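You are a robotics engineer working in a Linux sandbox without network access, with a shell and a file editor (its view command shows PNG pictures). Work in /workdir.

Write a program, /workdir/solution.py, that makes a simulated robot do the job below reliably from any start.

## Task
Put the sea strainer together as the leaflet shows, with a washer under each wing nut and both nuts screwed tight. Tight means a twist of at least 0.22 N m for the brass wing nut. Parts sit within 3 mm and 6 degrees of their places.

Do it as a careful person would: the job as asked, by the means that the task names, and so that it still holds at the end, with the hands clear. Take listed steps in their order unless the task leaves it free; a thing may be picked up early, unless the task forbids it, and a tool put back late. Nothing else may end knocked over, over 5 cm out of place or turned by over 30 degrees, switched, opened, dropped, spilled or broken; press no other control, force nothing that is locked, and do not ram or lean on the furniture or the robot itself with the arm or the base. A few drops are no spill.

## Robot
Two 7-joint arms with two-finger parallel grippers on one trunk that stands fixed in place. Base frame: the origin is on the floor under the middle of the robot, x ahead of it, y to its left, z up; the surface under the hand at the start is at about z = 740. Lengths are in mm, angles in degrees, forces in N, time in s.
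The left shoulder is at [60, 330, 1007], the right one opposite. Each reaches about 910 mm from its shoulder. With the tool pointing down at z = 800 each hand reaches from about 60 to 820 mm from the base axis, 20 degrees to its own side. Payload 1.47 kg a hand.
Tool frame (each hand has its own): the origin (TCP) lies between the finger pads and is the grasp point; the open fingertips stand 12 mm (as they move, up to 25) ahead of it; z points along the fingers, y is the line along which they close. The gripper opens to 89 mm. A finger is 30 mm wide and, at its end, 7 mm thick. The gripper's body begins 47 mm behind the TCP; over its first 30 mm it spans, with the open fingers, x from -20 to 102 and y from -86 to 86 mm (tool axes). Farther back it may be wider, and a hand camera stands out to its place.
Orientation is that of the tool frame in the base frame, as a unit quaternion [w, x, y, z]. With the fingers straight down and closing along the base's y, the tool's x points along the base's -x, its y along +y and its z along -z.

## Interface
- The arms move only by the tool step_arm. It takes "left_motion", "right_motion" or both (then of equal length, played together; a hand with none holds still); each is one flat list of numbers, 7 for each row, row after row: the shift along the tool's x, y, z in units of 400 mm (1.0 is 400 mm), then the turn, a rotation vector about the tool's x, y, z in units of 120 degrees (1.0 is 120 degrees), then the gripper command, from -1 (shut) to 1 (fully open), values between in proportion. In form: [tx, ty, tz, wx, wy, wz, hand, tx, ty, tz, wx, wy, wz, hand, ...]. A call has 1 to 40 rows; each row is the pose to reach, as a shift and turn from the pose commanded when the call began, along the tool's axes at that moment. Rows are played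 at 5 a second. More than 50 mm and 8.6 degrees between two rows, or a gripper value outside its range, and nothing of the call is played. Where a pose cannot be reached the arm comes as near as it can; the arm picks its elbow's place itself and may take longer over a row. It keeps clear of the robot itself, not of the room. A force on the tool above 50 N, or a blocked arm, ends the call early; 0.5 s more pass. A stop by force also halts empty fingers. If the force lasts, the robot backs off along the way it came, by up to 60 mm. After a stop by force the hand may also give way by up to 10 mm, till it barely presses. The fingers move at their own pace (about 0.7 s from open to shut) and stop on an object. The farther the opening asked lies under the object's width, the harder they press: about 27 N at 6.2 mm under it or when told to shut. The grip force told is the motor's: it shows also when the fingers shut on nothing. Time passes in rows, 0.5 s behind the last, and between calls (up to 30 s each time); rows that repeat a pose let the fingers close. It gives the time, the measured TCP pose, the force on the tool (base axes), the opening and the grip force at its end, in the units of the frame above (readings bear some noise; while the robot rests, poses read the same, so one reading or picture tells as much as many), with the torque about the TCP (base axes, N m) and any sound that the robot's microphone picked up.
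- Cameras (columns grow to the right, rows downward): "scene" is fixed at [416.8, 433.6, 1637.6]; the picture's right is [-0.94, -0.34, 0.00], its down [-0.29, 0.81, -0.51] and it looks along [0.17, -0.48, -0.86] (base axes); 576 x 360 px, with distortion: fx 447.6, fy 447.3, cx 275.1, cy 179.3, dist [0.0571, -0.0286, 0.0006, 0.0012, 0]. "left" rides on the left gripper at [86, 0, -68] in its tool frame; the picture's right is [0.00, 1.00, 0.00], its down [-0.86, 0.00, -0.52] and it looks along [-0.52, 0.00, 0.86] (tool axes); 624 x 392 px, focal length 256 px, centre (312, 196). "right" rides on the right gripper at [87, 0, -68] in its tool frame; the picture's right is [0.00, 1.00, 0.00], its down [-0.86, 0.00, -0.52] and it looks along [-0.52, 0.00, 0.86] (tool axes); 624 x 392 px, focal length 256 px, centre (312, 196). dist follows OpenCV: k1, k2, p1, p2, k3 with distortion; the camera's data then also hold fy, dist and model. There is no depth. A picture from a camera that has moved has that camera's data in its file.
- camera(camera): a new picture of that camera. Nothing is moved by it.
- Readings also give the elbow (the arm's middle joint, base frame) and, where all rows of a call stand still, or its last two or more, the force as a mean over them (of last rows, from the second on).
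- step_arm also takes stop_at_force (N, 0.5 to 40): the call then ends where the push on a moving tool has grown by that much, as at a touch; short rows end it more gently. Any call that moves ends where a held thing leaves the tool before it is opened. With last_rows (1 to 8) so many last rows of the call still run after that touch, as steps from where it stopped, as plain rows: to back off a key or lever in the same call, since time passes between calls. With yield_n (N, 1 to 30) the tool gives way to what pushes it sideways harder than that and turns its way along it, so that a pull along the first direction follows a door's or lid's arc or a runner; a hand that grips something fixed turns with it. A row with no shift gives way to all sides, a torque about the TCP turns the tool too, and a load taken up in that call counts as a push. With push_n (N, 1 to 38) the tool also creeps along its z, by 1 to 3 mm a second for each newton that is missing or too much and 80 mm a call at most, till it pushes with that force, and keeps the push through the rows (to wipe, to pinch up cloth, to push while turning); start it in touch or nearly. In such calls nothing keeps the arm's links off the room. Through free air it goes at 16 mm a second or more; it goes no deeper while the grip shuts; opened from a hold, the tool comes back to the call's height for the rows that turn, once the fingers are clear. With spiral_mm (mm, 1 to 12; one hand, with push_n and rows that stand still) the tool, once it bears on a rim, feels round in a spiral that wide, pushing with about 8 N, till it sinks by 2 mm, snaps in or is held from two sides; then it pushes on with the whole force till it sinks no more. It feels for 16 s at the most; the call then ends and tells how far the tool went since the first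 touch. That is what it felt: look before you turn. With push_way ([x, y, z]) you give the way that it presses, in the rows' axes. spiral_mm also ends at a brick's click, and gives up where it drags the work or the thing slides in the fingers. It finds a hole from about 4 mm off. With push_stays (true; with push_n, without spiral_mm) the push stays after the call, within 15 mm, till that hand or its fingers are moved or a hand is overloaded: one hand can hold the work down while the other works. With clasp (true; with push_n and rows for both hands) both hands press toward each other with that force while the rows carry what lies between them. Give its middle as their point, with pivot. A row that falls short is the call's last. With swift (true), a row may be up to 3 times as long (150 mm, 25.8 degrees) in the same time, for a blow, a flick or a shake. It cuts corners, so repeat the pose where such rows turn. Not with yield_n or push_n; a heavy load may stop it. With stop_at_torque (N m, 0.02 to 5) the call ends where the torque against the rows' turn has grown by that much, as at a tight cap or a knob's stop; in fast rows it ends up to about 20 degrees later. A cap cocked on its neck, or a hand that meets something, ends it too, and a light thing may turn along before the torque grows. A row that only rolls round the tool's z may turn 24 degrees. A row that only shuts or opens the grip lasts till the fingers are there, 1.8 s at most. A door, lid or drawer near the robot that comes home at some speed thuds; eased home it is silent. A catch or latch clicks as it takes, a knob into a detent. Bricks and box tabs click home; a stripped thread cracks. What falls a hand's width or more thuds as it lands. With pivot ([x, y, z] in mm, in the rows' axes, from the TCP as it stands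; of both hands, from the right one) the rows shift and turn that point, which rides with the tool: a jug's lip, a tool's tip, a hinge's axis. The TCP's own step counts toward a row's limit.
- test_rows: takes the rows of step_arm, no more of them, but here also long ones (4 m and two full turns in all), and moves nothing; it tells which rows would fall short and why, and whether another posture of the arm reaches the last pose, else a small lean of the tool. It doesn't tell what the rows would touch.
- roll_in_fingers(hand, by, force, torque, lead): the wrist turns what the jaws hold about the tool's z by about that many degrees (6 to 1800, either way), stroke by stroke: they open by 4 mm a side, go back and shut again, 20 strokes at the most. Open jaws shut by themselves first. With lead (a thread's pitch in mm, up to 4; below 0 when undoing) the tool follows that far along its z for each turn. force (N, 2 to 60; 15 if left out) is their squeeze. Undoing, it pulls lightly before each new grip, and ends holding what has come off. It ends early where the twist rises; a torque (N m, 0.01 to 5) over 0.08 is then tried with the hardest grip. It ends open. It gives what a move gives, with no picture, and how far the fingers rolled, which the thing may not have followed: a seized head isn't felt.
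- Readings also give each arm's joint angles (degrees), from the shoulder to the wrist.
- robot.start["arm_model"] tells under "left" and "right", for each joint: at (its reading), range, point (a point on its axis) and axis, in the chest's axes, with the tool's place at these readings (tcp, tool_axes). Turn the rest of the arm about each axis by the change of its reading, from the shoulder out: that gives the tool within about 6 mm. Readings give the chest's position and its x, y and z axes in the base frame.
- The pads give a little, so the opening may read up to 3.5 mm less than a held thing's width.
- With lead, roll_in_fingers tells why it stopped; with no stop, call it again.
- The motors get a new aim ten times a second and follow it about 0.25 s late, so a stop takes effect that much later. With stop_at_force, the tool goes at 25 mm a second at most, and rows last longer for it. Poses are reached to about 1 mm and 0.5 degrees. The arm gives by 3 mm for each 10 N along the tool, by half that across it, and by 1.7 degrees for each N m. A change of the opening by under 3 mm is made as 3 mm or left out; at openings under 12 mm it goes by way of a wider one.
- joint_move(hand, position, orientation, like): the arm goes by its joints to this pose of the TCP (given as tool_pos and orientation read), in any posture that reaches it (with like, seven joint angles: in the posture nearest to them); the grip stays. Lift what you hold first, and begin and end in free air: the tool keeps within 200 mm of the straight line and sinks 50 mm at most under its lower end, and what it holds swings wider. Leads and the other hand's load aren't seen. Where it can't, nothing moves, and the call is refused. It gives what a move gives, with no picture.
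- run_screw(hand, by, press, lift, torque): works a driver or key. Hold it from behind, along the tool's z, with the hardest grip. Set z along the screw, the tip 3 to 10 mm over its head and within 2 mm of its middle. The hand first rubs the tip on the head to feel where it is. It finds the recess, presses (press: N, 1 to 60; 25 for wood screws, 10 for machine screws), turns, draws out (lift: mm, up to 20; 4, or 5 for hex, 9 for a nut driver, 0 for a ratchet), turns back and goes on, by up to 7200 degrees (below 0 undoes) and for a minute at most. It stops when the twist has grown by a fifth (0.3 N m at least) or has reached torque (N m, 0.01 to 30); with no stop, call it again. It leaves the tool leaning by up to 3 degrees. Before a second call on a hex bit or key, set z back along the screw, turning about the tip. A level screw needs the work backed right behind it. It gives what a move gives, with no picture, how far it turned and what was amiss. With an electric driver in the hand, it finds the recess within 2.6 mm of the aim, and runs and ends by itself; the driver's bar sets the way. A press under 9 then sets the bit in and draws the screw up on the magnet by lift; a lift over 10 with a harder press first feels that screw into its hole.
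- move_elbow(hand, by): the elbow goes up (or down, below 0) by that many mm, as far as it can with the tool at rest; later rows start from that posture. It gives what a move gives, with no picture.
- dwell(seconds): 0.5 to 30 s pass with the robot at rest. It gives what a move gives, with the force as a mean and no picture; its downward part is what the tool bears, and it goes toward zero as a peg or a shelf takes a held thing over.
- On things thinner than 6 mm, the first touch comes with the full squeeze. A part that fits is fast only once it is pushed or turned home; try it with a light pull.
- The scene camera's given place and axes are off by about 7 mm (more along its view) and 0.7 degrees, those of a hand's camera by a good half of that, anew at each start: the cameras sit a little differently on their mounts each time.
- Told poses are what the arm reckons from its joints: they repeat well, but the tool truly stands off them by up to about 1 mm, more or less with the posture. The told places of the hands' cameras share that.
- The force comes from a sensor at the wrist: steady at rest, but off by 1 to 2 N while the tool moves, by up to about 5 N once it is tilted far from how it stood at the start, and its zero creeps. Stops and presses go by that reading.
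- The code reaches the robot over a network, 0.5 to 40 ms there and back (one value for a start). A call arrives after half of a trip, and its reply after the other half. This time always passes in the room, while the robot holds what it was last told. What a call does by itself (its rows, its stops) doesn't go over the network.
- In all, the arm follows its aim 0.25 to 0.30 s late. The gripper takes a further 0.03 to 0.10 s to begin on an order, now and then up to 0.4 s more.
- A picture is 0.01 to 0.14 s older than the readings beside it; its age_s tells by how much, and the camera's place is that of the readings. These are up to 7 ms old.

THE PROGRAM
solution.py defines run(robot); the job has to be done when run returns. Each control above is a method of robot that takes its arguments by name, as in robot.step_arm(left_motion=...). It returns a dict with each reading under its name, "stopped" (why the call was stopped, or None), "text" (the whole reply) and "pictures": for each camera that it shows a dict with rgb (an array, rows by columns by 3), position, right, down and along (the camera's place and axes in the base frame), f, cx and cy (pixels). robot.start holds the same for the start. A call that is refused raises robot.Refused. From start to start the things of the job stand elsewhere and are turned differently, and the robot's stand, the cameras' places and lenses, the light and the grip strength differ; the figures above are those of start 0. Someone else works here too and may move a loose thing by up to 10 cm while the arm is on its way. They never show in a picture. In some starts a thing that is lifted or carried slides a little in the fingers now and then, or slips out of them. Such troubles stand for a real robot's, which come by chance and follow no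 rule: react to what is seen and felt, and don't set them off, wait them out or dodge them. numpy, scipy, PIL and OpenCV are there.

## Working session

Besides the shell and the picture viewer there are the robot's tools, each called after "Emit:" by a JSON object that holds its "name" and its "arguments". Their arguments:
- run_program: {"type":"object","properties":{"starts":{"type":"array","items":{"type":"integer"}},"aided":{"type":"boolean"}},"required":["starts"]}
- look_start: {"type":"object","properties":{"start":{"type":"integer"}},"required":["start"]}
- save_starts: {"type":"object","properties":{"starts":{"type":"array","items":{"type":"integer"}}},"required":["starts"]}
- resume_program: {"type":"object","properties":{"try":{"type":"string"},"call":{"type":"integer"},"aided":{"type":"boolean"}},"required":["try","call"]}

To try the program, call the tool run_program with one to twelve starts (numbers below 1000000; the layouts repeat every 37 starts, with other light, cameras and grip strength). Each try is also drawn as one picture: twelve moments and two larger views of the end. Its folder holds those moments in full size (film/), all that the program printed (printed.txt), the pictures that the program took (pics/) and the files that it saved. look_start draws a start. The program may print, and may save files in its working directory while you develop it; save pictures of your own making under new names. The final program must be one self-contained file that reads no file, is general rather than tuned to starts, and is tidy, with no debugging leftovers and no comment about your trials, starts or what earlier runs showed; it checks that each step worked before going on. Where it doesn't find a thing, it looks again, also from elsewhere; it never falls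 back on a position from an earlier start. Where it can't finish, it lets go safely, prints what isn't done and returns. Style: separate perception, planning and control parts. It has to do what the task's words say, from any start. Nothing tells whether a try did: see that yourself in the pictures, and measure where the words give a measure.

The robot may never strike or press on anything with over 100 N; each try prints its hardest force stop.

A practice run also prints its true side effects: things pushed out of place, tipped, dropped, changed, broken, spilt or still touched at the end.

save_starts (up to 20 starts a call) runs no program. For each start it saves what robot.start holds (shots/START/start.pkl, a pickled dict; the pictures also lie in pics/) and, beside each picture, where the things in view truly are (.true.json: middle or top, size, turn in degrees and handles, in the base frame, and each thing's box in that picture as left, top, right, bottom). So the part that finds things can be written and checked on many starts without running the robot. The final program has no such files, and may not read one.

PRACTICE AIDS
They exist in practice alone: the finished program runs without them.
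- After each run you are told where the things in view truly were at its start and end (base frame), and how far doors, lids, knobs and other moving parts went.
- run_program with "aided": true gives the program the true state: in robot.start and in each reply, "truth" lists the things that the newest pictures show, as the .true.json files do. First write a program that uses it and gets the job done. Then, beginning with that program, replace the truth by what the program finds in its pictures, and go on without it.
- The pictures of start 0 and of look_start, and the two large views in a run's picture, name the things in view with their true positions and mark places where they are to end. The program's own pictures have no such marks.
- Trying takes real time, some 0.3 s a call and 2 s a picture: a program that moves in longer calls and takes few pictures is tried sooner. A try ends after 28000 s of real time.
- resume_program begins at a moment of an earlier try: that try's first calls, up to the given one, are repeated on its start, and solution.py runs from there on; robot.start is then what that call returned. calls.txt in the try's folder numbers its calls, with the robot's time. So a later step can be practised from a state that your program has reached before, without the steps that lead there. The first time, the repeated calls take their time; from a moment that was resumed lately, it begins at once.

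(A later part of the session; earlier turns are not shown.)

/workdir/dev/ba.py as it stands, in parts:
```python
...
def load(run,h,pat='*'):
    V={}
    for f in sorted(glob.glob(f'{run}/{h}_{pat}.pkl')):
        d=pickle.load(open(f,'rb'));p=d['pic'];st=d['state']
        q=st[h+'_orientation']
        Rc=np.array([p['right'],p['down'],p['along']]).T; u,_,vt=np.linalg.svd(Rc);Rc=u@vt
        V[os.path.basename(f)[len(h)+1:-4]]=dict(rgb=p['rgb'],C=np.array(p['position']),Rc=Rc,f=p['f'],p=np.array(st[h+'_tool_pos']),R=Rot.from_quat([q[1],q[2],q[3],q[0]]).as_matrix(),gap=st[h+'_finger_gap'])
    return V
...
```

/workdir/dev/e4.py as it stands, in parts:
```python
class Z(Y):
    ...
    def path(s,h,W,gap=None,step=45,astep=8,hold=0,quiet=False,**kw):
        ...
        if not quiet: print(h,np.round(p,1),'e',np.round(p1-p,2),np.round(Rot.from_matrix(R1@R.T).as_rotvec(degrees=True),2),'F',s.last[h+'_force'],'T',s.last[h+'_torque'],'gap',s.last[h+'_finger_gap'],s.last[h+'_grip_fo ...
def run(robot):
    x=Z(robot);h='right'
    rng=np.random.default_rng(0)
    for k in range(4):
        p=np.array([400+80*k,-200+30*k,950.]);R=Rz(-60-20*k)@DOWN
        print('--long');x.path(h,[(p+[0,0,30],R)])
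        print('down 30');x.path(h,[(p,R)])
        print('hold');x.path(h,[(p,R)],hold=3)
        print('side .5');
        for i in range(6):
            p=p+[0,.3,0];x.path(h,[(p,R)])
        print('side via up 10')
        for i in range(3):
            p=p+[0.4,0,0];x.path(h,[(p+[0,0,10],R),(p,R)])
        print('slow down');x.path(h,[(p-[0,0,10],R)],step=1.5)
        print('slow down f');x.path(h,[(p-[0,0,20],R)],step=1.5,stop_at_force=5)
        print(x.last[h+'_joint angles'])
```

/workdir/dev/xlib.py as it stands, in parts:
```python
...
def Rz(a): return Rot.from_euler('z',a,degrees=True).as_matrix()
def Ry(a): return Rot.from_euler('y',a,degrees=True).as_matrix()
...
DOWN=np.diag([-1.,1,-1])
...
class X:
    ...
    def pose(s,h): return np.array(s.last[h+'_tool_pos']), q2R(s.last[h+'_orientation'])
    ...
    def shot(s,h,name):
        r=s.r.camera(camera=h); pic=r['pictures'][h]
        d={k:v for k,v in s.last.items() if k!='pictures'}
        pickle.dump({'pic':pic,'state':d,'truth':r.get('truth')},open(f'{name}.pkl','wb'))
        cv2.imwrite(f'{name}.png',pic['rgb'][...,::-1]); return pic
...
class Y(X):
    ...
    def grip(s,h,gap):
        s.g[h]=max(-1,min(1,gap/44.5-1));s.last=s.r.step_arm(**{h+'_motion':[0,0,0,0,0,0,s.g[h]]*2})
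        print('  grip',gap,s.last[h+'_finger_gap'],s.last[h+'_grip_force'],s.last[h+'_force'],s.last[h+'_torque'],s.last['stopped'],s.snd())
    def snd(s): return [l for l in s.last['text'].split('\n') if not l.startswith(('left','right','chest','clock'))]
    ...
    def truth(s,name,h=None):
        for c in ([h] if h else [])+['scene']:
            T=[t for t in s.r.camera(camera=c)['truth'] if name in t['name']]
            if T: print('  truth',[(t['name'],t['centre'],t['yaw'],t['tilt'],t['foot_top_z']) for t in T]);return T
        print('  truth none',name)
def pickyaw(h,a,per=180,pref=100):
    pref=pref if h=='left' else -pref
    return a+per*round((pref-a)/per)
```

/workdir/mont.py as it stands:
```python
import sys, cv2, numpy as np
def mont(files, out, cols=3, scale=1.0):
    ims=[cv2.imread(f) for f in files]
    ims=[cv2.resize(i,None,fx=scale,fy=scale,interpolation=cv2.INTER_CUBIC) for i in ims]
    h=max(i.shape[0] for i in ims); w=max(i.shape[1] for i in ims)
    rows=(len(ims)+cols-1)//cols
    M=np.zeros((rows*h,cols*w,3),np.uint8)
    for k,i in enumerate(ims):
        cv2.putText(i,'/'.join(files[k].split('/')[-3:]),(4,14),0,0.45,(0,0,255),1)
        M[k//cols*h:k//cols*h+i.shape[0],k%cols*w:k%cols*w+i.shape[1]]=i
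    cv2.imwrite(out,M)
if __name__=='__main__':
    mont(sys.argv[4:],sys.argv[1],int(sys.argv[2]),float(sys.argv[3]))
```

Emit:
{"name": "run_program", "arguments": {"starts": [3], "aided": true}}

```text
start 3: the program ran to its end; ended at 59 s after 56 calls; force stops 0; side effects: none; picture: runs/008_start3/film.png
truly, at the start (base frame, mm): strainer basket middle [410.0, 8.0, 783.0], turned 131.0 degrees; lid seal middle [511.0, 219.0, 742.0], turned -53.0 degrees; clear lid middle [359.0, 149.0, 758.0], turned 171.0 degrees; lid yoke middle [657.0, -225.0, 752.0], turned -97.0 degrees; steel washer middle [585.0, -142.0, 749.0], turned -90.0 degrees; steel washer middle [585.0, -198.0, 749.0], turned -90.0 degrees; brass wing nut middle [669.0, -50.0, 749.0], turned 154.0 degrees; brass wing nut middle [429.0, -101.0, 749.0], turned -169.0 degrees
truly, at the end (base frame, mm): strainer basket middle [410.0, 8.0, 783.0], turned 131.0 degrees; lid seal middle [511.0, 219.0, 742.0], turned -53.0 degrees; clear lid middle [359.0, 149.0, 758.0], turned 171.0 degrees; lid yoke middle [657.0, -225.0, 752.0], turned -97.0 degrees; steel washer middle [585.0, -142.0, 749.0], turned -90.0 degrees; steel washer middle [585.0, -198.0, 749.0], turned -90.0 degrees; brass wing nut middle [669.0, -50.0, 749.0], turned 154.0 degrees; brass wing nut middle [429.0, -101.0, 749.0], turned -169.0 degrees; strainer leaflet middle [876.0, -6.0, 873.0], turned -94.0 degrees
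.1 t 38.7 []
right [ 560.8 -138.2  950. ] e [0.2 0.1 0.4] [0.01 0.16 0.18] F [-0.1, 0.0, 0.1] T [0.0, -0.02, 0.01] gap 88.9 0.0 t 39.7 []
right [ 561.2 -138.2  950. ] e [ 0.6 -0.3  0.2] [0.09 0.07 0.18] F [-0.1, -0.1, 0.3] T [0.0, -0.01, 0.0] gap 88.9 0.0 t 40.6 []
slow down
right [ 561.2 -138.2  940. ] e [ 0.1 -0.1 -0.4] [0.01 0.16 0.18] F [0.2, 0.1, 0.0] T [-0.01, 0.02, 0.01] gap 88.9 0.1 t 42.5 []
slow down f
right [ 561.2 -138.2  930. ] e [ 0.4  0.7 -0.3] [0.01 0.16 0.18] F [-0.2, 0.0, 0.1] T [0.01, -0.04, 0.01] gap 88.9 0.0 t 44.5 []
[62.9, 20.7, -47.6, 104.2, 17.2, 62.6, -71.1]
--long
right [ 640. -110.  980.] e [ 0.7  0.4 -0.4] [-0.31  0.08 -0.1 ] F [0.3, -0.1, -0.1] T [0.01, 0.03, 0.0] gap 88.9 0.1 t 45.6 []
down 30
right [ 640. -110.  950.] e [ 0.   0.1 -0.7] [-0.21  0.14  0.1 ] F [0.0, 0.2, -0.1] T [-0.02, 0.0, 0.0] gap 88.9 0.0 t 46.5 []
hold
right [ 640. -110.  950.] e [ 0.1  0.3 -0.2] [-0.1  -0.06  0.1 ] F [0.0, 0.0, 0.1] T [0.0, -0.01, 0.0] gap 88.9 0.1 t 47.9 []
side .5
right [ 640.  -109.7  950. ] e [ 0.1  0.  -0.2] [-0.1  -0.06  0.1 ] F [-0.1, 0.1, 0.1] T [-0.01, -0.02, 0.0] gap 88.9 0.0 t 48.6 []
right [ 640.  -109.4  950. ] e [ 0.7  1.2 -0.1] [-0.1  -0.06  0.1 ] F [0.1, -0.1, 0.2] T [0.01, 0.0, 0.0] gap 88.9 0.1 t 49.4 []
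right [ 640.  -109.1  950. ] e [ 0.7  0.7 -0.1] [-0.1  -0.06  0.1 ] F [0.1, -0.1, 0.2] T [0.01, 0.01, 0.0] gap 88.9 0.1 t 50.1 []
right [ 640.  -108.8  950. ] e [ 0.7  0.5 -0.1] [-0.1  -0.06  0.1 ] F [0.2, -0.1, 0.2] T [0.01, 0.01, 0.0] gap 88.9 0.0 t 50.8 []
right [ 640.  -108.5  950. ] e [ 0.7  0.2 -0.1] [-0.1  -0.06  0.1 ] F [0.1, -0.1, 0.2] T [0.01, 0.0, 0.0] gap 88.9 0.0 t 51.6 []
right [ 640.  -108.2  950. ] e [0.3 0.9 0. ] [-0.1  -0.06  0.1 ] F [0.1, -0.1, 0.2] T [0.0, 0.01, 0.0] gap 88.9 0.1 t 52.3 []
side via up 10
right [ 640.4 -108.2  950. ] e [0.7 0.5 0.5] [-0.1  -0.06  0.1 ] F [0.2, -0.1, 0.1] T [0.01, 0.02, 0.0] gap 88.9 0.0 t 53.3 []
right [ 640.8 -108.2  950. ] e [ 0.6  0.7 -0.1] [-0.1  -0.06  0.1 ] F [0.1, 0.0, 0.1] T [0.01, 0.01, 0.01] gap 88.9 0.0 t 54.2 []
right [ 641.2 -108.2  950. ] e [0.6 0.8 0.4] [-0.26 -0.02  0.1 ] F [0.2, 0.0, -0.1] T [0.0, 0.02, -0.01] gap 88.9 0.1 t 55.1 []
slow down
right [ 641.2 -108.2  940. ] e [0.7 0.4 0. ] [-0.26 -0.02  0.1 ] F [0.2, 0.0, 0.2] T [0.0, 0.01, 0.0] gap 88.9 0.1 t 57.1 []
slow down f
right [ 641.2 -108.2  930. ] e [ 1.   0.6 -0.9] [-0.26 -0.02  0.1 ] F [-0.1, -0.1, 0.0] T [0.02, -0.02, 0.0] gap 88.9 0.1 t 59.0 []
[51.0, 39.6, -44.0, 78.0, 27.4, 73.3, -54.3]
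```

```bash
cd /workdir; cut -c1-75 runs/008_start3/printed.txt | head -70; python - <<'EOF'
import pickle
d=pickle.load(open('shots/3/start.pkl','rb'))
print(d['arm_model']['right'])
EOF
```

```text
--long
right [ 400. -200.  980.] e [0.5 0.1 0. ] [-0.14  0.21 -0.26] F [0.2, 0.0, 
down 30
right [ 400. -200.  950.] e [0.4 0.  0. ] [-0.1   0.06  0.1 ] F [0.2, 0.1, 
hold
right [ 400. -200.  950.] e [0.2 0.1 0.4] [0.  0.  0.1] F [0.0, -0.1, 0.1] 
side .5
right [ 400.  -199.7  950. ] e [ 0.2 -0.3  0.4] [0.  0.  0.1] F [0.0, 0.0, 
right [ 400.  -199.4  950. ] e [ 0.2 -0.5  0.4] [0.  0.  0.1] F [0.0, 0.0, 
right [ 400.  -199.1  950. ] e [-0.2  0.3  0.3] [0.  0.  0.1] F [-0.1, -0.1
right [ 400.  -198.8  950. ] e [0.5 0.3 0.2] [0.  0.  0.1] F [-0.2, -0.1, 0
right [ 400.  -198.5  950. ] e [ 0.6 -0.   0.3] [0.  0.  0.1] F [-0.2, 0.0,
right [ 400.  -198.2  950. ] e [0.2 0.8 0.3] [0.  0.  0.1] F [0.0, 0.0, 0.1
side via up 10
right [ 400.4 -198.2  950. ] e [0.3 0.8 0.4] [0.  0.  0.1] F [0.0, 0.0, 0.1
right [ 400.8 -198.2  950. ] e [0.  0.2 0.4] [0.  0.  0.1] F [0.0, -0.1, 0.
right [ 401.2 -198.2  950. ] e [0.1 0.2 0.2] [0.  0.  0.1] F [0.0, 0.0, 0.2
slow down
right [ 401.2 -198.2  940. ] e [ 0.   0.6 -0.2] [0.  0.  0.1] F [-0.1, 0.0,
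slow down f
right [ 401.2 -198.2  930. ] e [0.4 0.6 0.4] [0.  0.  0.1] F [0.0, -0.1, 0.
[66.2, -23.7, -42.1, 140.5, -18.4, 58.9, -83.7]
--long
right [ 480. -170.  980.] e [0.3 0.4 0.2] [-0.01  0.16  0.14] F [0.0, 0.0, 
down 30
right [ 480. -170.  950.] e [ 0.2 -0.3 -0.4] [-0.09  0.07  0.23] F [-0.2, -
hold
right [ 480. -170.  950.] e [ 0.2 -0.1 -0.2] [-0.09  0.07  0.3 ] F [-0.2, -
side .5
right [ 480.  -169.7  950. ] e [ 0.2 -0.4 -0.3] [-0.09  0.07  0.3 ] F [-0.1
right [ 480.  -169.4  950. ] e [-0.2  0.3  0. ] [-0.09  0.07  0.3 ] F [0.0,
right [ 480.  -169.1  950. ] e [ 0.7  0.5 -0.1] [-0.09  0.07  0.23] F [-0.1
right [ 480.  -168.8  950. ] e [ 0.6  0.2 -0.2] [-0.09  0.07  0.3 ] F [-0.1
right [ 480.  -168.5  950. ] e [ 0.6 -0.1 -0.2] [-0.09  0.07  0.3 ] F [-0.1
right [ 480.  -168.2  950. ] e [ 0.4  0.6 -0.2] [-0.09  0.07  0.3 ] F [-0.2
side via up 10
right [ 480.4 -168.2  950. ] e [ 0.5  0.2 -0.3] [-0.09  0.07  0.23] F [0.0,
right [ 480.8 -168.2  950. ] e [ 0.5 -0.2 -0.1] [-0.09  0.07  0.23] F [-0.1
right [ 481.2 -168.2  950. ] e [ 0.5 -0.   0. ] [-0.09  0.07  0.23] F [-0.1
slow down
right [ 481.2 -168.2  940. ] e [0.3 0.1 0. ] [-0.09  0.07  0.3 ] F [-0.1, 0
slow down f
right [ 481.2 -168.2  930. ] e [0.5 0.2 0.3] [-0.09  0.07  0.3 ] F [-0.1, 0
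[65.8, -1.4, -44.6, 124.4, -1.1, 56.7, -78.4]
--long
right [ 560. -140.  980.] e [0.5 0.6 0.5] [0.09 0.07 0.18] F [0.2, 0.0, 0.2
down 30
right [ 560. -140.  950.] e [ 0.3 -0.1  0.3] [0.09 0.07 0.18] F [0.0, 0.1, 
hold
right [ 560. -140.  950.] e [0.1 0.  0.1] [0.01 0.16 0.18] F [0.0, -0.1, 0.
side .5
right [ 560.  -139.7  950. ] e [ 0.1 -0.2  0.1] [0.01 0.16 0.18] F [-0.1, 0
right [ 560.  -139.4  950. ] e [ 0.1 -0.6  0.1] [0.01 0.16 0.18] F [0.0, 0.
right [ 560.  -139.1  950. ] e [ 0.7  0.5 -0.3] [0.01 0.16 0.18] F [0.0, -0
right [ 560.  -138.8  950. ] e [ 0.7  0.2 -0.2] [0.01 0.16 0.18] F [-0.1, -
right [ 560.  -138.5  950. ] e [ 0.7 -0.1 -0.2] [0.01 0.16 0.18] F [0.0, -0
right [ 560.  -138.2  950. ] e [0.1 0.7 0. ] [0.01 0.16 0.18] F [-0.2, -0.2
side via up 10
right [ 560.4 -138.2  950. ] e [ 0.5  0.5 -0.4] [0.01 0.16 0.18] F [0.0, 0.
right [ 560.8 -138.2  950. ] e [0.2 0.1 0.4] [0.01 0.16 0.18] F [-0.1, 0.0,
right [ 561.2 -138.2  950. ] e [ 0.6 -0.3  0.2] [0.09 0.07 0.18] F [-0.1, -
slow down
right [ 561.2 -138.2  940. ] e [ 0.1 -0.1 -0.4] [0.01 0.16 0.18] F [0.2, 0.
slow down f
right [ 561.2 -138.2  930. ] e [ 0.4  0.7 -0.3] [0.01 0.16 0.18] F [-0.2, 0
[62.9, 20.7, -47.6, 104.2, 17.2, 62.6, -71.1]
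--long
right [ 640. -110.  980.] e [ 0.7  0.4 -0.4] [-0.31  0.08 -0.1 ] F [0.3, -0
down 30
right [ 640. -110.  950.] e [ 0.   0.1 -0.7] [-0.21  0.14  0.1 ] F [0.0, 0.
{'at': [85.29, -23.05, -50.05, 113.74, -17.69, 81.81, -139.83], 'range': [[-175.0, 175.0], [-116.0, 118.0], [-175.0, 175.0], [-3.0, 181.0], [-175.0, 175.0], [-95.0, 178.0], [-175.0, 175.0]], 'point': [[60.0, -330.0, 0.0], [60.0, -330.0, 0.0], [50.6, -444.3, 269.6], [93.2, -416.7, 282.8], [375.5, -209.3, 307.9], [375.5, -209.3, 307.9], [433.8, -160.2, 211.0]], 'axis': [[0.0, 0.0, 1.0], [-0.9966, 0.082, 0.0], [-0.0321, -0.3902, 0.9202], [-0.5821, 0.7557, 0.3002], [0.7567, 0.6385, -0.1403], [-0.645, 0.7642, -0.0006], [0.0021, 0.0009, -1.0]], 'slides': [False, False, False, False, False, False, False], 'tcp': [434.1, -160.0, 61.2], 'tool_axes': [[-1.0, 0.0, -0.0021], [0.0, 1.0, 0.0009], [0.0021, 0.0009, -1.0]]}
```

```bash
cd /workdir; python - <<'EOF'
s=open('dev/e4.py').read()
open('dev/zlib.py','w').write(s[:s.index('def run(robot)')])
EOF
cat > dev/e5.py <<'EOF'
def run(robot):
    x=Z(robot);h='right';B=np.array([570.2,10.1,0]);V=lambda *a:np.array(a,float)
    R=Rz(-90)@DOWN
    x.g[h]=-1
    x.grip(h,89);x.path(h,[(B+[0,0,920],R)])
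    for k,(wy,sy) in enumerate([(-142,68),(-198,-68)]):
        R=Rz(-180)@DOWN
        c=V(585,wy,0)
        x.path(h,[(c+[0,0,920],R),(c+[0,0,810],R)],gap=36);x.shot(h,f'w{k}_above');x.truth('washer',h)
        x.path(h,[(c+[0,0,745.5+25.2],R)],step=10,stop_at_force=4);x.grip(h,0);x.shot(h,f'w{k}_grip');x.path(h,[(c+[0,0,800],R)]);x.shot(h,f'w{k}_held');T=x.truth('washer',h)
        R=Rz(-90)@DOWN;s=B+[0,sy,0]
        x.path(h,[(c+[0,0,920],Rz(-180)@DOWN),(s+[0,0,920],R),(s+[0,0,886],R)]);x.shot(h,f'w{k}_over');x.truth('washer',h)
        x.path(h,[(s+[0,0,860],R)],step=1.5,stop_at_force=3);x.shot(h,f'w{k}_in');x.truth('washer',h)
        if x.pose(h)[0][2]>875:
            x.last=robot.step_arm(right_motion=[0,0,0,0,0,0,-1.0]*5,push_n=5,spiral_mm=3);print(x.snd(),x.pose(h)[0]);x.cmd[h]=x.pose(h);x.truth('washer',h)
        x.grip(h,36);x.path(h,[(s+[0,0,920],R)]);x.shot(h,f'w{k}_done');x.truth('washer',h)
    T=x.truth('nut')
    for k,(c,yaw) in enumerate([(V(429,-101,749),-169)]):
        u=V(np.sin(np.radians(yaw)),-np.cos(np.radians(yaw)),0)
        ty=pickyaw(h,yaw+90,360,180);print(ty,u)
        R=Rz(ty)@DOWN;print(R[:,0])
        g=c*[1,1,0]+u*3
        x.path(h,[(g+[0,0,920],R),(g+[0,0,820],R)],gap=52);x.shot(h,f'n{k}_above');x.truth('nut',h)
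        x.path(h,[(g+[0,0,743+24.3],R)],step=10,stop_at_force=4);x.grip(h,0);x.shot(h,f'n{k}_grip');x.path(h,[(g+[0,0,850],R)]);x.shot(h,f'n{k}_held');x.truth('nut',h)
        R=Rz(-170)@DOWN;s=V(480,-250,0)
        x.path(h,[(s+[0,0,850],R)])
        R=R@Ry(60);print(R)
        x.path(h,[(s+[0,0,850],R)]);x.truth('nut',h);x.shot(h,f'n{k}_tilt');x.shot('left',f'n{k}_tiltl')
        print(x.last['right_joint angles'],x.last['right_elbow'])
        x.path(h,[(s+[0,0,790],R)]);x.path(h,[(s+[0,0,755],R)],step=1.5,stop_at_force=3);x.truth('nut',h);x.shot(h,f'n{k}_down');print(x.last['right_joint angles'],x.last['right_elbow'])
        x.grip(h,52);x.truth('nut',h);x.path(h,[(x.cmd[h][0]+[0,0,60],R)]);x.shot(h,f'n{k}_stood');x.truth('nut',h)
EOF
cat dev/xlib.py dev/zlib.py dev/e5.py > solution.py
```

```text
(no output)
```

Emit:
{"name": "resume_program", "arguments": {"try": "007_start3", "call": 143, "aided": true}}

```text
start 3: the program ran to its end; ended at 220 s after 68 calls; force stops 0; side effects: none; picture: runs/009_start3/film.png
truly, at the start (base frame, mm): strainer basket middle [410.0, 8.0, 783.0], turned 131.0 degrees; lid seal middle [511.0, 219.0, 742.0], turned -53.0 degrees; clear lid middle [359.0, 149.0, 758.0], turned 171.0 degrees; lid yoke middle [657.0, -225.0, 752.0], turned -97.0 degrees; steel washer middle [585.0, -142.0, 749.0], turned -90.0 degrees; steel washer middle [585.0, -198.0, 749.0], turned -90.0 degrees; brass wing nut middle [669.0, -50.0, 749.0], turned 154.0 degrees; brass wing nut middle [429.0, -101.0, 749.0], turned -169.0 degrees
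truly, at the end (base frame, mm): lid seal middle [569.0, 10.0, 822.0], turned -52.0 degrees; clear lid middle [570.0, 10.0, 835.0], turned 166.0 degrees; lid yoke middle [570.0, 9.0, 835.0], turned -90.0 degrees; steel washer middle [570.0, -58.0, 840.0], turned -4.0 degrees; brass wing nut middle [669.0, -50.0, 749.0], turned 154.0 degrees; brass wing nut middle [441.0, -112.0, 749.0], turned 167.0 degrees
] gap 51.5 0.1 t 200.4 []
  truth [('brass wing nut', [669.0, -50.0, 749.0], 154.0, 90, [740.0, 758.0]), ('brass wing nut', [429.0, -101.0, 749.0], -169.0, 90, [740.0, 758.0])]
right [428.4 -98.1 767.3] e [ 0.17 -0.14 -1.  ] [-0.16 -0.02  0.03] F [0.1, -0.1, -0.1] T [0.02, 0.01, 0.01] gap 51.5 0.1 t 203.1 []
  grip 0 39.3 27.7 [0.0, -0.2, 0.0] [0.02, 0.01, 0.01] None []
right [428.4 -98.1 850. ] e [ 0.17 -0.34 -1.4 ] [-0.23 -0.1   0.03] F [0.1, -0.2, -0.2] T [0.03, 0.01, 0.0] gap 0.0 18.4 t 205.5 ['stopped in row 2 (right hand): the held thing left the tool; the commanded pose is now the measured one']
  truth [('brass wing nut', [669.0, -50.0, 749.0], 154.0, 90, [740.0, 758.0]), ('brass wing nut', [441.0, -112.0, 749.0], 167.0, 90, [734.0, 763.0])]
right [ 480. -250.  850.] e [-0.3 -0.3  0.6] [ 0.22  0.13 -0.24] F [0.0, 0.0, -0.1] T [-0.01, 0.0, 0.0] gap 0.0 18.1 t 208.5 []
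[[ 0.49240388  0.17364818  0.85286853]
 [ 0.08682409 -0.98480775  0.15038373]
 [ 0.8660254   0.         -0.5       ]]
right [ 480. -250.  850.] e [-0.2  0.1  0.5] [ 0.22 -0.11  0.19] F [0.0, -0.6, -0.1] T [0.03, -0.05, 0.04] gap 0.0 18.7 t 211.6 []
  truth [('brass wing nut', [669.0, -50.0, 749.0], 154.0, 90, [740.0, 758.0]), ('brass wing nut', [441.0, -112.0, 749.0], 167.0, 90, [734.0, 763.0])]
[-8.4, 23.7, 20.7, 167.8, 4.8, -70.7, -8.2] [224.0, -335.0, 1255.0]
right [ 480. -250.  790.] e [-1.  0.  0.] [ 0.14 -0.28  0.14] F [-0.6, -0.4, -0.5] T [0.03, -0.13, 0.01] gap 0.0 18.9 t 212.7 []
right [ 480. -250.  755.] e [-0.4 -0.1 10.3] [ 0.23 -0.21  0.19] F [-0.5, -0.2, -0.1] T [0.01, -0.14, -0.01] gap 0.0 18.4 t 217.1 ["stopped in row 19 (right hand): the force on the tool changed by as much as was asked; the commanded pose now lies on the row's line, as far along as the tool got"]
  truth [('brass wing nut', [669.0, -50.0, 749.0], 154.0, 90, [740.0, 758.0]), ('brass wing nut', [441.0, -112.0, 749.0], 167.0, 90, [734.0, 763.0])]
[-5.0, 49.6, 15.1, 157.5, 1.1, -85.9, -12.5] [316.0, -339.0, 1158.1]
  grip 52 51.5 0.0 [-0.6, -0.2, -0.5] [0.0, -0.12, -0.02] None []
  truth [('brass wing nut', [669.0, -50.0, 749.0], 154.0, 90, [740.0, 758.0]), ('brass wing nut', [441.0, -112.0, 749.0], 167.0, 90, [734.0, 763.0])]
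right [ 479.6 -250.1  825.3] e [-1.   0.4 -0.5] [ 0.02  0.28 -0.43] F [-0.8, 0.0, -0.8] T [0.0, -0.17, -0.04] gap 51.5 0.1 t 219.5 []
  truth [('brass wing nut', [669.0, -50.0, 749.0], 154.0, 90, [740.0, 758.0]), ('brass wing nut', [441.0, -112.0, 749.0], 167.0, 90, [734.0, 763.0])]
```

```bash
cd /workdir; cut -c1-330 runs/009_start3/printed.txt | head -44; cd runs/009_start3; python ../../mont.py ../../v/a.png 3 1 w0_above.png w0_held.png w0_over.png w0_in.png w0_done.png w1_held.png w1_done.png n0_above.png n0_grip.png
```

```text
  grip 89 88.4 0.1 [0.1, 0.0, 0.0] [0.0, 0.01, 0.01] None []
right [570.2  10.1 920. ] e [ 0.3 -0.1 -1. ] [ 0.16 -0.16  0.16] F [0.0, 0.0, 0.1] T [0.0, -0.01, -0.01] gap 88.4 0.1 t 156.1 []
right [ 585. -142.  810.] e [ 0.9  1.  -0.5] [ 0.23  0.23 -0.11] F [0.0, 0.0, 0.0] T [0.0, -0.01, 0.0] gap 35.9 0.0 t 160.4 []
  truth [('steel washer', [585.0, -142.0, 749.0], -90.0, 0, [748.0, 750.0]), ('steel washer', [585.0, -198.0, 749.0], -90.0, 0, [748.0, 750.0])]
right [ 585.  -142.   770.7] e [ 0.1  0.6 -0.6] [ 0.23  0.23 -0.11] F [0.1, -0.4, 0.0] T [0.05, 0.0, 0.0] gap 35.9 0.1 t 162.6 []
  grip 0 23.9 28.0 [0.0, -0.2, -0.1] [0.03, -0.01, 0.0] None []
right [ 585. -142.  800.] e [ 1.   0.9 -1.4] [ 0.23  0.23 -0.11] F [0.2, -0.1, -0.2] T [0.02, 0.01, 0.0] gap 23.9 27.9 t 165.2 []
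  truth [('steel washer', [586.0, -142.0, 778.0], -90.0, 1, [777.0, 779.0]), ('steel washer', [585.0, -198.0, 749.0], -90.0, 0, [748.0, 750.0])]
right [570.2  78.1 886. ] e [ 0.5  1.3 -0.9] [-0.08 -0.08 -0.16] F [-0.1, 0.0, -0.1] T [0.01, -0.01, 0.0] gap 23.9 28.1 t 169.8 []
  truth [('steel washer', [571.0, 78.0, 864.0], 0.0, 1, [863.0, 865.0]), ('steel washer', [585.0, -198.0, 749.0], -90.0, 0, [748.0, 750.0])]
right [570.2  78.1 860. ] e [ 0.4  1.2 19.9] [-0.16 -0.   -0.16] F [-0.4, -0.6, 0.2] T [0.03, 0.01, 0.0] gap 23.9 28.5 t 171.7 ["stopped in row 6 (right hand): the force on the tool changed by as much as was asked; the commanded pose now lies on the row's line, as far along as the tool got"]
  truth [('steel washer', [571.0, 78.0, 859.0], 0.0, 1, [858.0, 860.0]), ('steel washer', [585.0, -198.0, 749.0], -90.0, 0, [748.0, 750.0])]
['the right tool went since the first touch: [-0.7, -0.2, -16.3]', 'stopped in row 5 (right hand): it sank and bears again, or is held from two sides; the commanded pose is now the measured one'] [569.9  79.1 863.7]
  truth [('steel washer', [570.0, 78.0, 843.0], 0.0, 1, [842.0, 844.0]), ('steel washer', [585.0, -198.0, 749.0], -90.0, 0, [748.0, 750.0])]
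  grip 36 35.6 0.0 [0.1, -0.1, 0.0] [0.01, 0.01, 0.0] None []
right [570.2  78.1 920. ] e [ 0.5 -1.5  0.1] [ 0.08 -0.24 -0.16] F [0.0, -0.1, 0.5] T [0.01, -0.02, -0.01] gap 35.6 0.1 t 178.4 []
  truth [('steel washer', [570.0, 78.0, 840.0], -1.0, 0, [839.0, 841.0]), ('steel washer', [585.0, -198.0, 749.0], -90.0, 0, [748.0, 750.0])]
right [ 585. -198.  810.] e [ 1.  -1.5 -0.6] [-0.    0.23 -0.23] F [0.2, -0.4, 0.1] T [0.04, 0.02, 0.0] gap 35.6 0.1 t 182.0 []
  truth [('steel washer', [570.0, 78.0, 840.0], -1.0, 0, [839.0, 841.0]), ('steel washer', [585.0, -198.0, 749.0], -90.0, 0, [748.0, 750.0])]
right [ 585.  -198.   770.7] e [ 0.9 -1.3 -0.9] [ 0.11  0.11 -0.11] F [-0.1, -0.1, -0.1] T [0.02, -0.01, 0.0] gap 35.6 0.1 t 184.2 []
  grip 0 23.9 28.0 [0.1, -0.2, -0.1] [0.03, 0.01, 0.0] None []
right [ 585. -198.  800.] e [-0.3 -1.  -0.5] [ 0.11  0.11 -0.11] F [-0.3, -0.1, -0.3] T [0.01, -0.06, -0.01] gap 23.9 27.3 t 186.3 []
  truth [('steel washer', [570.0, 78.0, 840.0], -1.0, 0, [839.0, 841.0]), ('steel washer', [585.0, -200.0, 779.0], -90.0, 1, [777.0, 780.0])]
right [570.2 -57.9 886. ] e [ 0.6 -1.2  0.4] [ 0.08  0.08 -0.32] F [0.0, 0.0, 0.0] T [-0.01, -0.01, 0.0] gap 23.9 27.4 t 190.1 []
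  truth [('steel washer', [570.0, 78.0, 840.0], -1.0, 0, [839.0, 841.0]), ('steel washer', [571.0, -60.0, 865.0], 2.0, 4, [863.0, 867.0])]
right [570.2 -57.9 860. ] e [ 0.5  0.  19.2] [-0.    0.16 -0.32] F [-0.2, 0.3, 0.3] T [0.0, 0.0, 0.0] gap 23.9 27.9 t 192.1 ["stopped in row 7 (right hand): the force on the tool changed by as much as was asked; the commanded pose now lies on the row's line, as far along as the tool got"]
  truth [('steel washer', [570.0, 78.0, 840.0], -1.0, 0, [839.0, 841.0]), ('steel washer', [571.0, -59.0, 859.0], 2.0, 4, [857.0, 861.0])]
['the right tool went since the first touch: [-0.4, 0.0, -15.0]', 'stopped in row 5 (right hand): it sank and bears again, or is held from two sides; the commanded pose is now the measured one'] [570.3 -58.  864.3]
  truth [('steel washer', [570.0, 78.0, 840.0], 0.0, 0, [839.0, 841.0]), ('steel washer', [570.0, -59.0, 844.0], 3.0, 4, [842.0, 846.0])]
  grip 36 35.6 0.0 [0.0, -0.2, 0.0] [0.04, -0.02, 0.0] None []
right [570.2 -57.9 920. ] e [ 0.4 -0.5 -0.2] [ 0.08 -0.24 -0.16] F [0.1, 0.0, -0.2] T [0.0, 0.0, 0.0] gap 35.6 0.0 t 198.4 []
  truth [('steel washer', [570.0, 78.0, 840.0], 0.0, 0, [839.0, 841.0]), ('steel washer', [570.0, -58.0, 840.0], -4.0, 0, [839.0, 841.0])]
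  truth [('brass wing nut', [669.0, -50.0, 749.0], 154.0, 90, [740.0, 758.0]), ('brass wing nut', [429.0, -101.0, 749.0], -169.0, 90, [740.0, 758.0])]
-79 [-0.190809    0.98162718  0.        ]
[-0.190809    0.98162718  0.        ]
right [428.4 -98.1 820. ] e [-0.33 -0.64 -0.7 ] [-0.25  0.06  0.03] F [0.1, -0.1, -0.3] T [0.01, 0.0, 0.0] gap 51.5 0.1 t 200.4 []
  truth [('brass wing nut', [669.0, -50.0, 749.0], 154.0, 90, [740.0, 758.0]), ('brass wing nut', [429.0, -101.0, 749.0], -169.0, 90, [740.0, 758.0])]
right [428.4 -98.1 767.3] e [ 0.17 -0.14 -1.  ] [-0.16 -0.02  0.03] F [0.1, -0.1, -0.1] T [0.02, 0.01, 0.01] gap 51.5 0.1 t 203.1 []
  grip 0 39.3 27.7 [0.0, -0.2, 0.0] [0.02, 0.01, 0.01] None []
right [428.4 -98.1 850. ] e [ 0.17 -0.34 -1.4 ] [-0.23 -0.1   0.03] F [0.1, -0.2, -0.2] T [0.03, 0.01, 0.0] gap 0.0 18.4 t 205.5 ['stopped in row 2 (right hand): the held thing left the tool; the commanded pose is now the measured one']
  truth [('brass wing nut', [669.0, -50.0, 749.0], 154.0, 90, [740.0, 758.0]), ('brass wing nut', [441.0, -112.0, 749.0], 167.0, 90, [734.0, 763.0])]
right [ 480. -250.  850.] e [-0.3 -0.3  0.6] [ 0.22  0.13 -0.24] F [0.0, 0.0, -0.1] T [-0.01, 0.0, 0.0] gap 0.0 18.1 t 208.5 []
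[[ 0.49240388  0.17364818  0.85286853]
 [ 0.08682409 -0.98480775  0.15038373]
```

View /workdir/v/a.png

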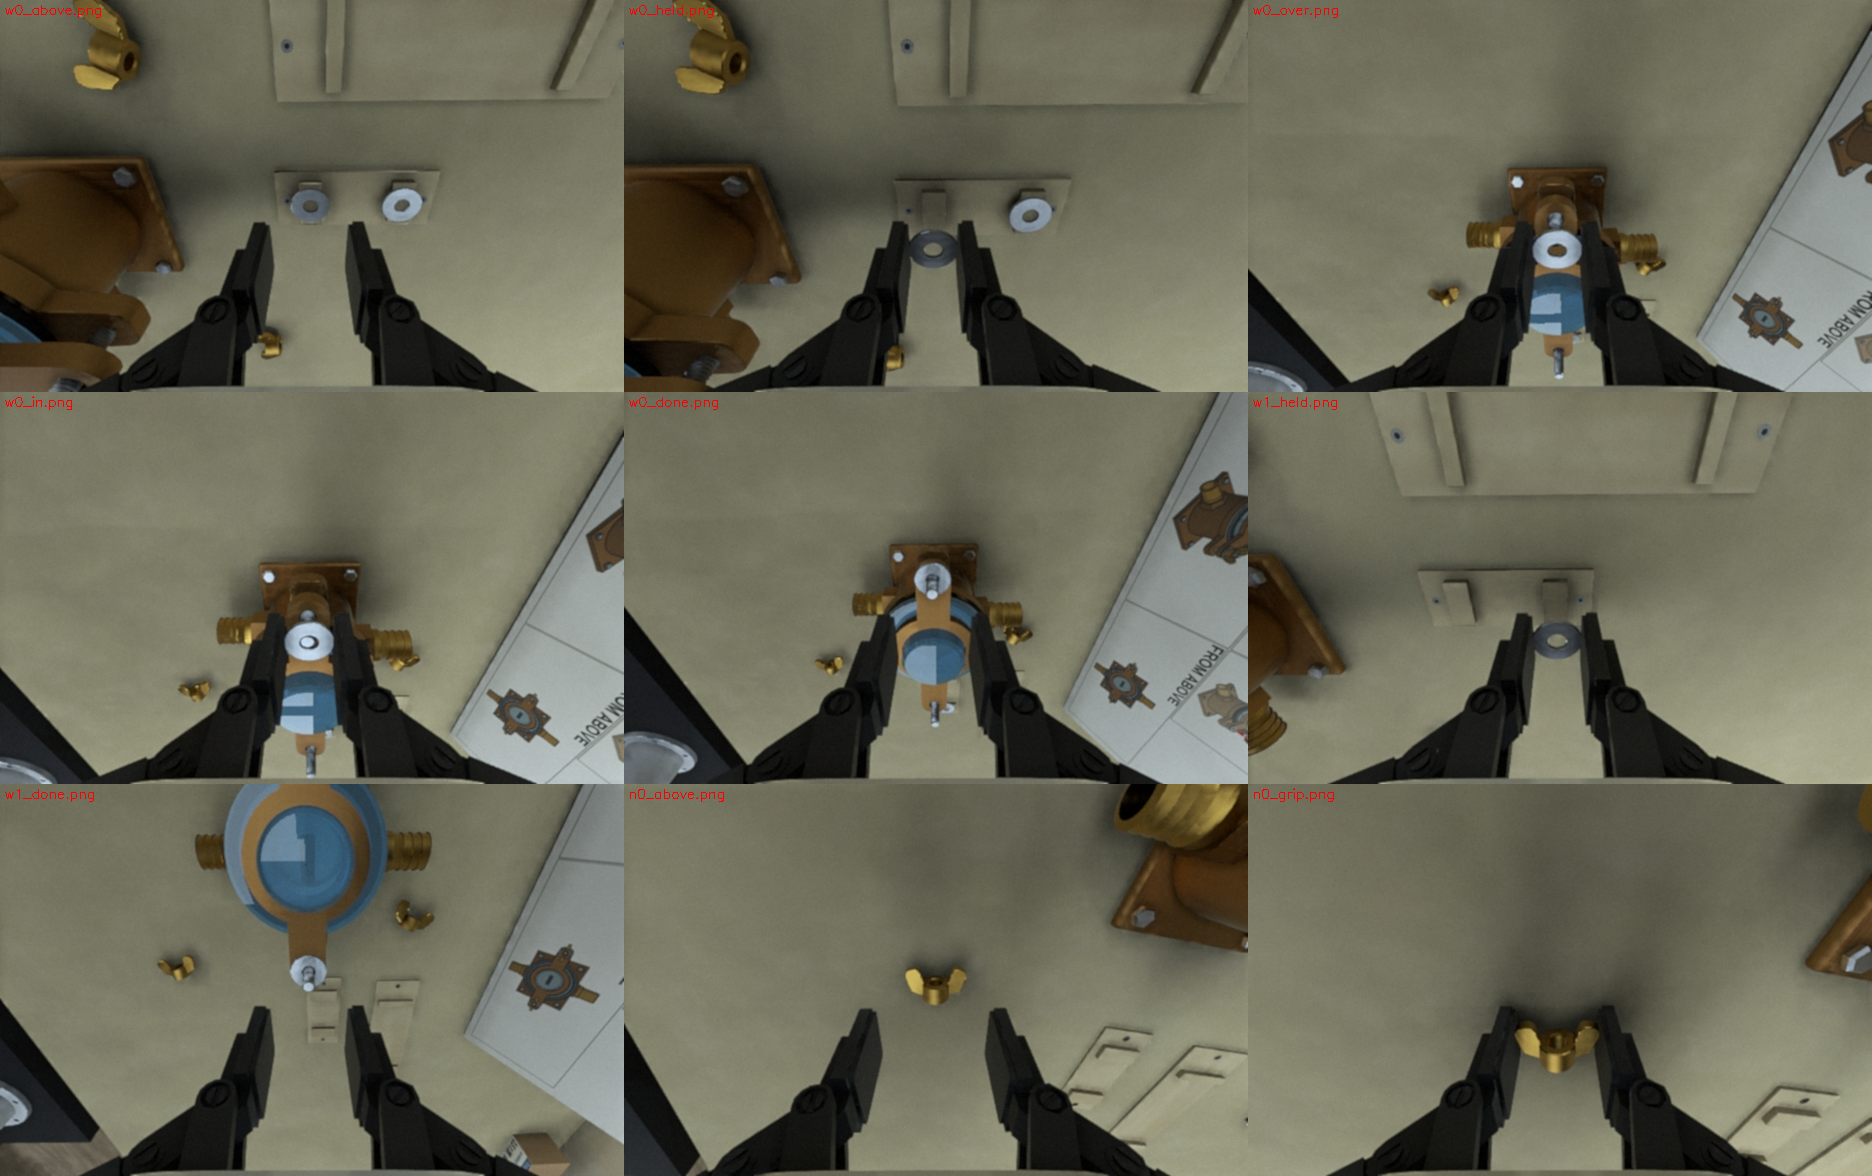

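```bash
cd /workdir; tail -32 runs/009_start3/calls.txt | cut -c1-150 | head -20
cat > dev/e6.py <<'EOF'
def run(robot):
    x=Z(robot);h='right';B=np.array([570.2,10.1,0]);V=lambda *a:np.array(a,float)
    x.g[h]=52/44.5-1
    for k in range(4):
        T=x.truth('nut',h);t=min(T,key=lambda t:t['centre'][0]);c=V(*t['centre']);yaw=t['yaw']
        u=V(np.sin(np.radians(yaw)),-np.cos(np.radians(yaw)),0)
        ty=pickyaw(h,yaw+90,360,180);R=Rz(ty)@DOWN
        g=c*[1,1,0]+u*3
        x.path(h,[(g+[0,0,800],R)],gap=52)
        x.path(h,[(g+[0,0,742+24.3],R)],step=10,stop_at_force=4);x.grip(h,0);x.shot(h,f'n{k}_grip');x.path(h,[(g+[0,0,790],R)],step=8);x.shot(h,f'n{k}_held');x.truth('nut',h)
        x.path(h,[(g+[0,0,850],R),(g+[0,0,790],R)]);x.truth('nut',h)
        if k<3 or x.last[h+'_finger_gap']<30:
            x.path(h,[(g+[0,0,760],R)],step=3,stop_at_force=3);x.grip(h,52);x.path(h,[(g+[0,0,800],R)])
    x.path(h,[(g+[0,0,850],R)])
    R=Rz(-170)@DOWN;s=V(480,-250,0)
    x.path(h,[(s+[0,0,850],R)])
    R=R@Ry(60);print(R)
    x.path(h,[(s+[0,0,850],R)]);x.truth('nut',h);x.shot(h,f'n{k}_tilt');x.shot('left',f'n{k}_tiltl')
    print(x.last['right_joint angles'],x.last['right_elbow'])
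    x.path(h,[(s+[0,0,790],R)]);x.path(h,[(s+[0,0,755],R)],step=1.5,stop_at_force=3);x.truth('nut',h);x.shot(h,f'n{k}_down');print(x.last['right_joint angles'],x.last['right_elbow'])
    x.grip(h,52);x.truth('nut',h);x.path(h,[(x.cmd[h][0]+[0,0,60],R)]);x.shot(h,f'n{k}_stood');x.truth('nut',h)
EOF
cat dev/xlib.py dev/zlib.py dev/e6.py > solution.py
```

```text
180 192.2 s camera
181 192.2 s camera
182 196.1 s step_arm
183 196.1 s camera
184 197.3 s step_arm
185 198.4 s step_arm
186 198.4 s camera
187 198.4 s camera
188 198.5 s camera
189 200.4 s step_arm
190 200.4 s camera
191 200.5 s camera
192 203.1 s step_arm
193 204.3 s step_arm
194 204.3 s camera
195 205.5 s step_arm
196 205.5 s camera
197 205.5 s camera
198 208.5 s step_arm
199 211.6 s step_arm
```

Emit:
{"name": "resume_program", "arguments": {"try": "009_start3", "call": 189, "aided": true}}

```text
start 3: the program ran to its end; ended at 268 s after 64 calls; force stops 0; side effects: none; picture: runs/010_start3/film.png
truly, at the start (base frame, mm): strainer basket middle [410.0, 8.0, 783.0], turned 131.0 degrees; lid seal middle [511.0, 219.0, 742.0], turned -53.0 degrees; clear lid middle [359.0, 149.0, 758.0], turned 171.0 degrees; lid yoke middle [657.0, -225.0, 752.0], turned -97.0 degrees; steel washer middle [585.0, -142.0, 749.0], turned -90.0 degrees; steel washer middle [585.0, -198.0, 749.0], turned -90.0 degrees; brass wing nut middle [669.0, -50.0, 749.0], turned 154.0 degrees; brass wing nut middle [429.0, -101.0, 749.0], turned -169.0 degrees
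truly, at the end (base frame, mm): lid seal middle [569.0, 10.0, 822.0], turned -52.0 degrees; clear lid middle [570.0, 10.0, 835.0], turned 166.0 degrees; lid yoke middle [570.0, 10.0, 835.0], turned -90.0 degrees; steel washer middle [570.0, -58.0, 840.0], turned 0.0 degrees; brass wing nut middle [669.0, -50.0, 749.0], turned 154.0 degrees; brass wing nut middle [467.0, -261.0, 749.0], turned 165.0 degrees
3  0.  ] [ 0.14  0.18 -0.07] F [0.1, -0.1, 0.1] T [0.01, 0.01, 0.01] gap 51.5 0.1 t 251.7 []
  grip 0 38.7 28.0 [0.1, -0.1, 0.1] [0.01, 0.01, 0.01] None []
right [421.4 -91.1 790. ] e [-0.08 -0.63 -0.2 ] [ 0.14  0.18 -0.07] F [0.1, 0.0, -0.4] T [0.0, 0.0, 0.0] gap 38.7 27.3 t 254.5 []
  truth [('brass wing nut', [421.0, -94.0, 775.0], -168.0, 1, [763.0, 786.0])]
right [421.4 -91.1 790. ] e [ 0.02 -0.63  0.3 ] [ 0.16  0.02 -0.07] F [0.1, -0.4, -0.3] T [0.05, -0.02, 0.01] gap 38.7 28.1 t 255.9 []
  truth [('brass wing nut', [422.0, -94.0, 775.0], -168.0, 1, [764.0, 786.0])]
right [421.4 -91.1 850. ] e [-0.38 -0.73 -0.9 ] [ 0.07  0.09 -0.07] F [0.0, 0.1, -0.6] T [-0.01, 0.01, 0.0] gap 38.7 27.7 t 256.9 []
right [ 480. -250.  850.] e [ 0.4 -0.8 -0.2] [ 0.12 -0.1   0.1 ] F [-0.2, 0.0, -0.3] T [-0.01, -0.04, 0.0] gap 38.7 27.6 t 260.0 []
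[[ 0.49240388  0.17364818  0.85286853]
 [ 0.08682409 -0.98480775  0.15038373]
 [ 0.8660254   0.         -0.5       ]]
right [ 480. -250.  850.] e [-0.1  0.   0.6] [ 0.22 -0.11  0.19] F [-0.2, 0.0, -0.7] T [-0.01, -0.08, -0.04] gap 38.7 27.6 t 263.2 []
  truth [('brass wing nut', [669.0, -50.0, 749.0], 154.0, 90, [740.0, 758.0]), ('brass wing nut', [492.0, -248.0, 841.0], 101.0, 60, [828.0, 855.0])]
[-7.0, 23.5, 19.0, 167.8, 4.2, -70.5, -7.5] [223.0, -333.0, 1255.9]
right [ 480. -250.  790.] e [ 0.4 -0.4 -0.1] [ 0.22 -0.11  0.19] F [-0.5, -0.3, -0.4] T [0.02, -0.1, 0.0] gap 3.1 2.9 t 264.6 ['stopped in row 2 (right hand): the held thing left the tool; the commanded pose is now the measured one']
right [ 480. -250.  755.] e [ 0.3 -0.2 33.7] [ 0.22 -0.11  0.19] F [-0.5, -0.3, -0.4] T [0.01, -0.1, 0.0] gap 0.0 22.6 t 265.1 ['stopped in row 1 (right hand): the held thing left the tool; the commanded pose is now the measured one']
  truth [('brass wing nut', [669.0, -50.0, 749.0], 154.0, 90, [740.0, 758.0]), ('brass wing nut', [467.0, -261.0, 749.0], 165.0, 90, [734.0, 763.0])]
[-4.7, 42.8, 15.3, 160.7, 2.0, -82.4, -10.9] [297.1, -336.0, 1187.9]
  grip 52 52.0 0.0 [-0.5, -0.2, -0.4] [0.01, -0.1, 0.0] None []
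  truth [('brass wing nut', [669.0, -50.0, 749.0], 154.0, 90, [740.0, 758.0]), ('brass wing nut', [467.0, -261.0, 749.0], 165.0, 90, [734.0, 763.0])]
right [ 480.3 -250.2  848.7] e [-0.8 -0.6 -0.1] [ 0.22 -0.11  0.19] F [-0.5, -0.4, -0.4] T [0.02, -0.1, 0.01] gap 52.0 0.1 t 267.5 []
  truth [('brass wing nut', [669.0, -50.0, 749.0], 154.0, 90, [740.0, 758.0]), ('brass wing nut', [467.0, -261.0, 749.0], 165.0, 90, [734.0, 763.0])]
```

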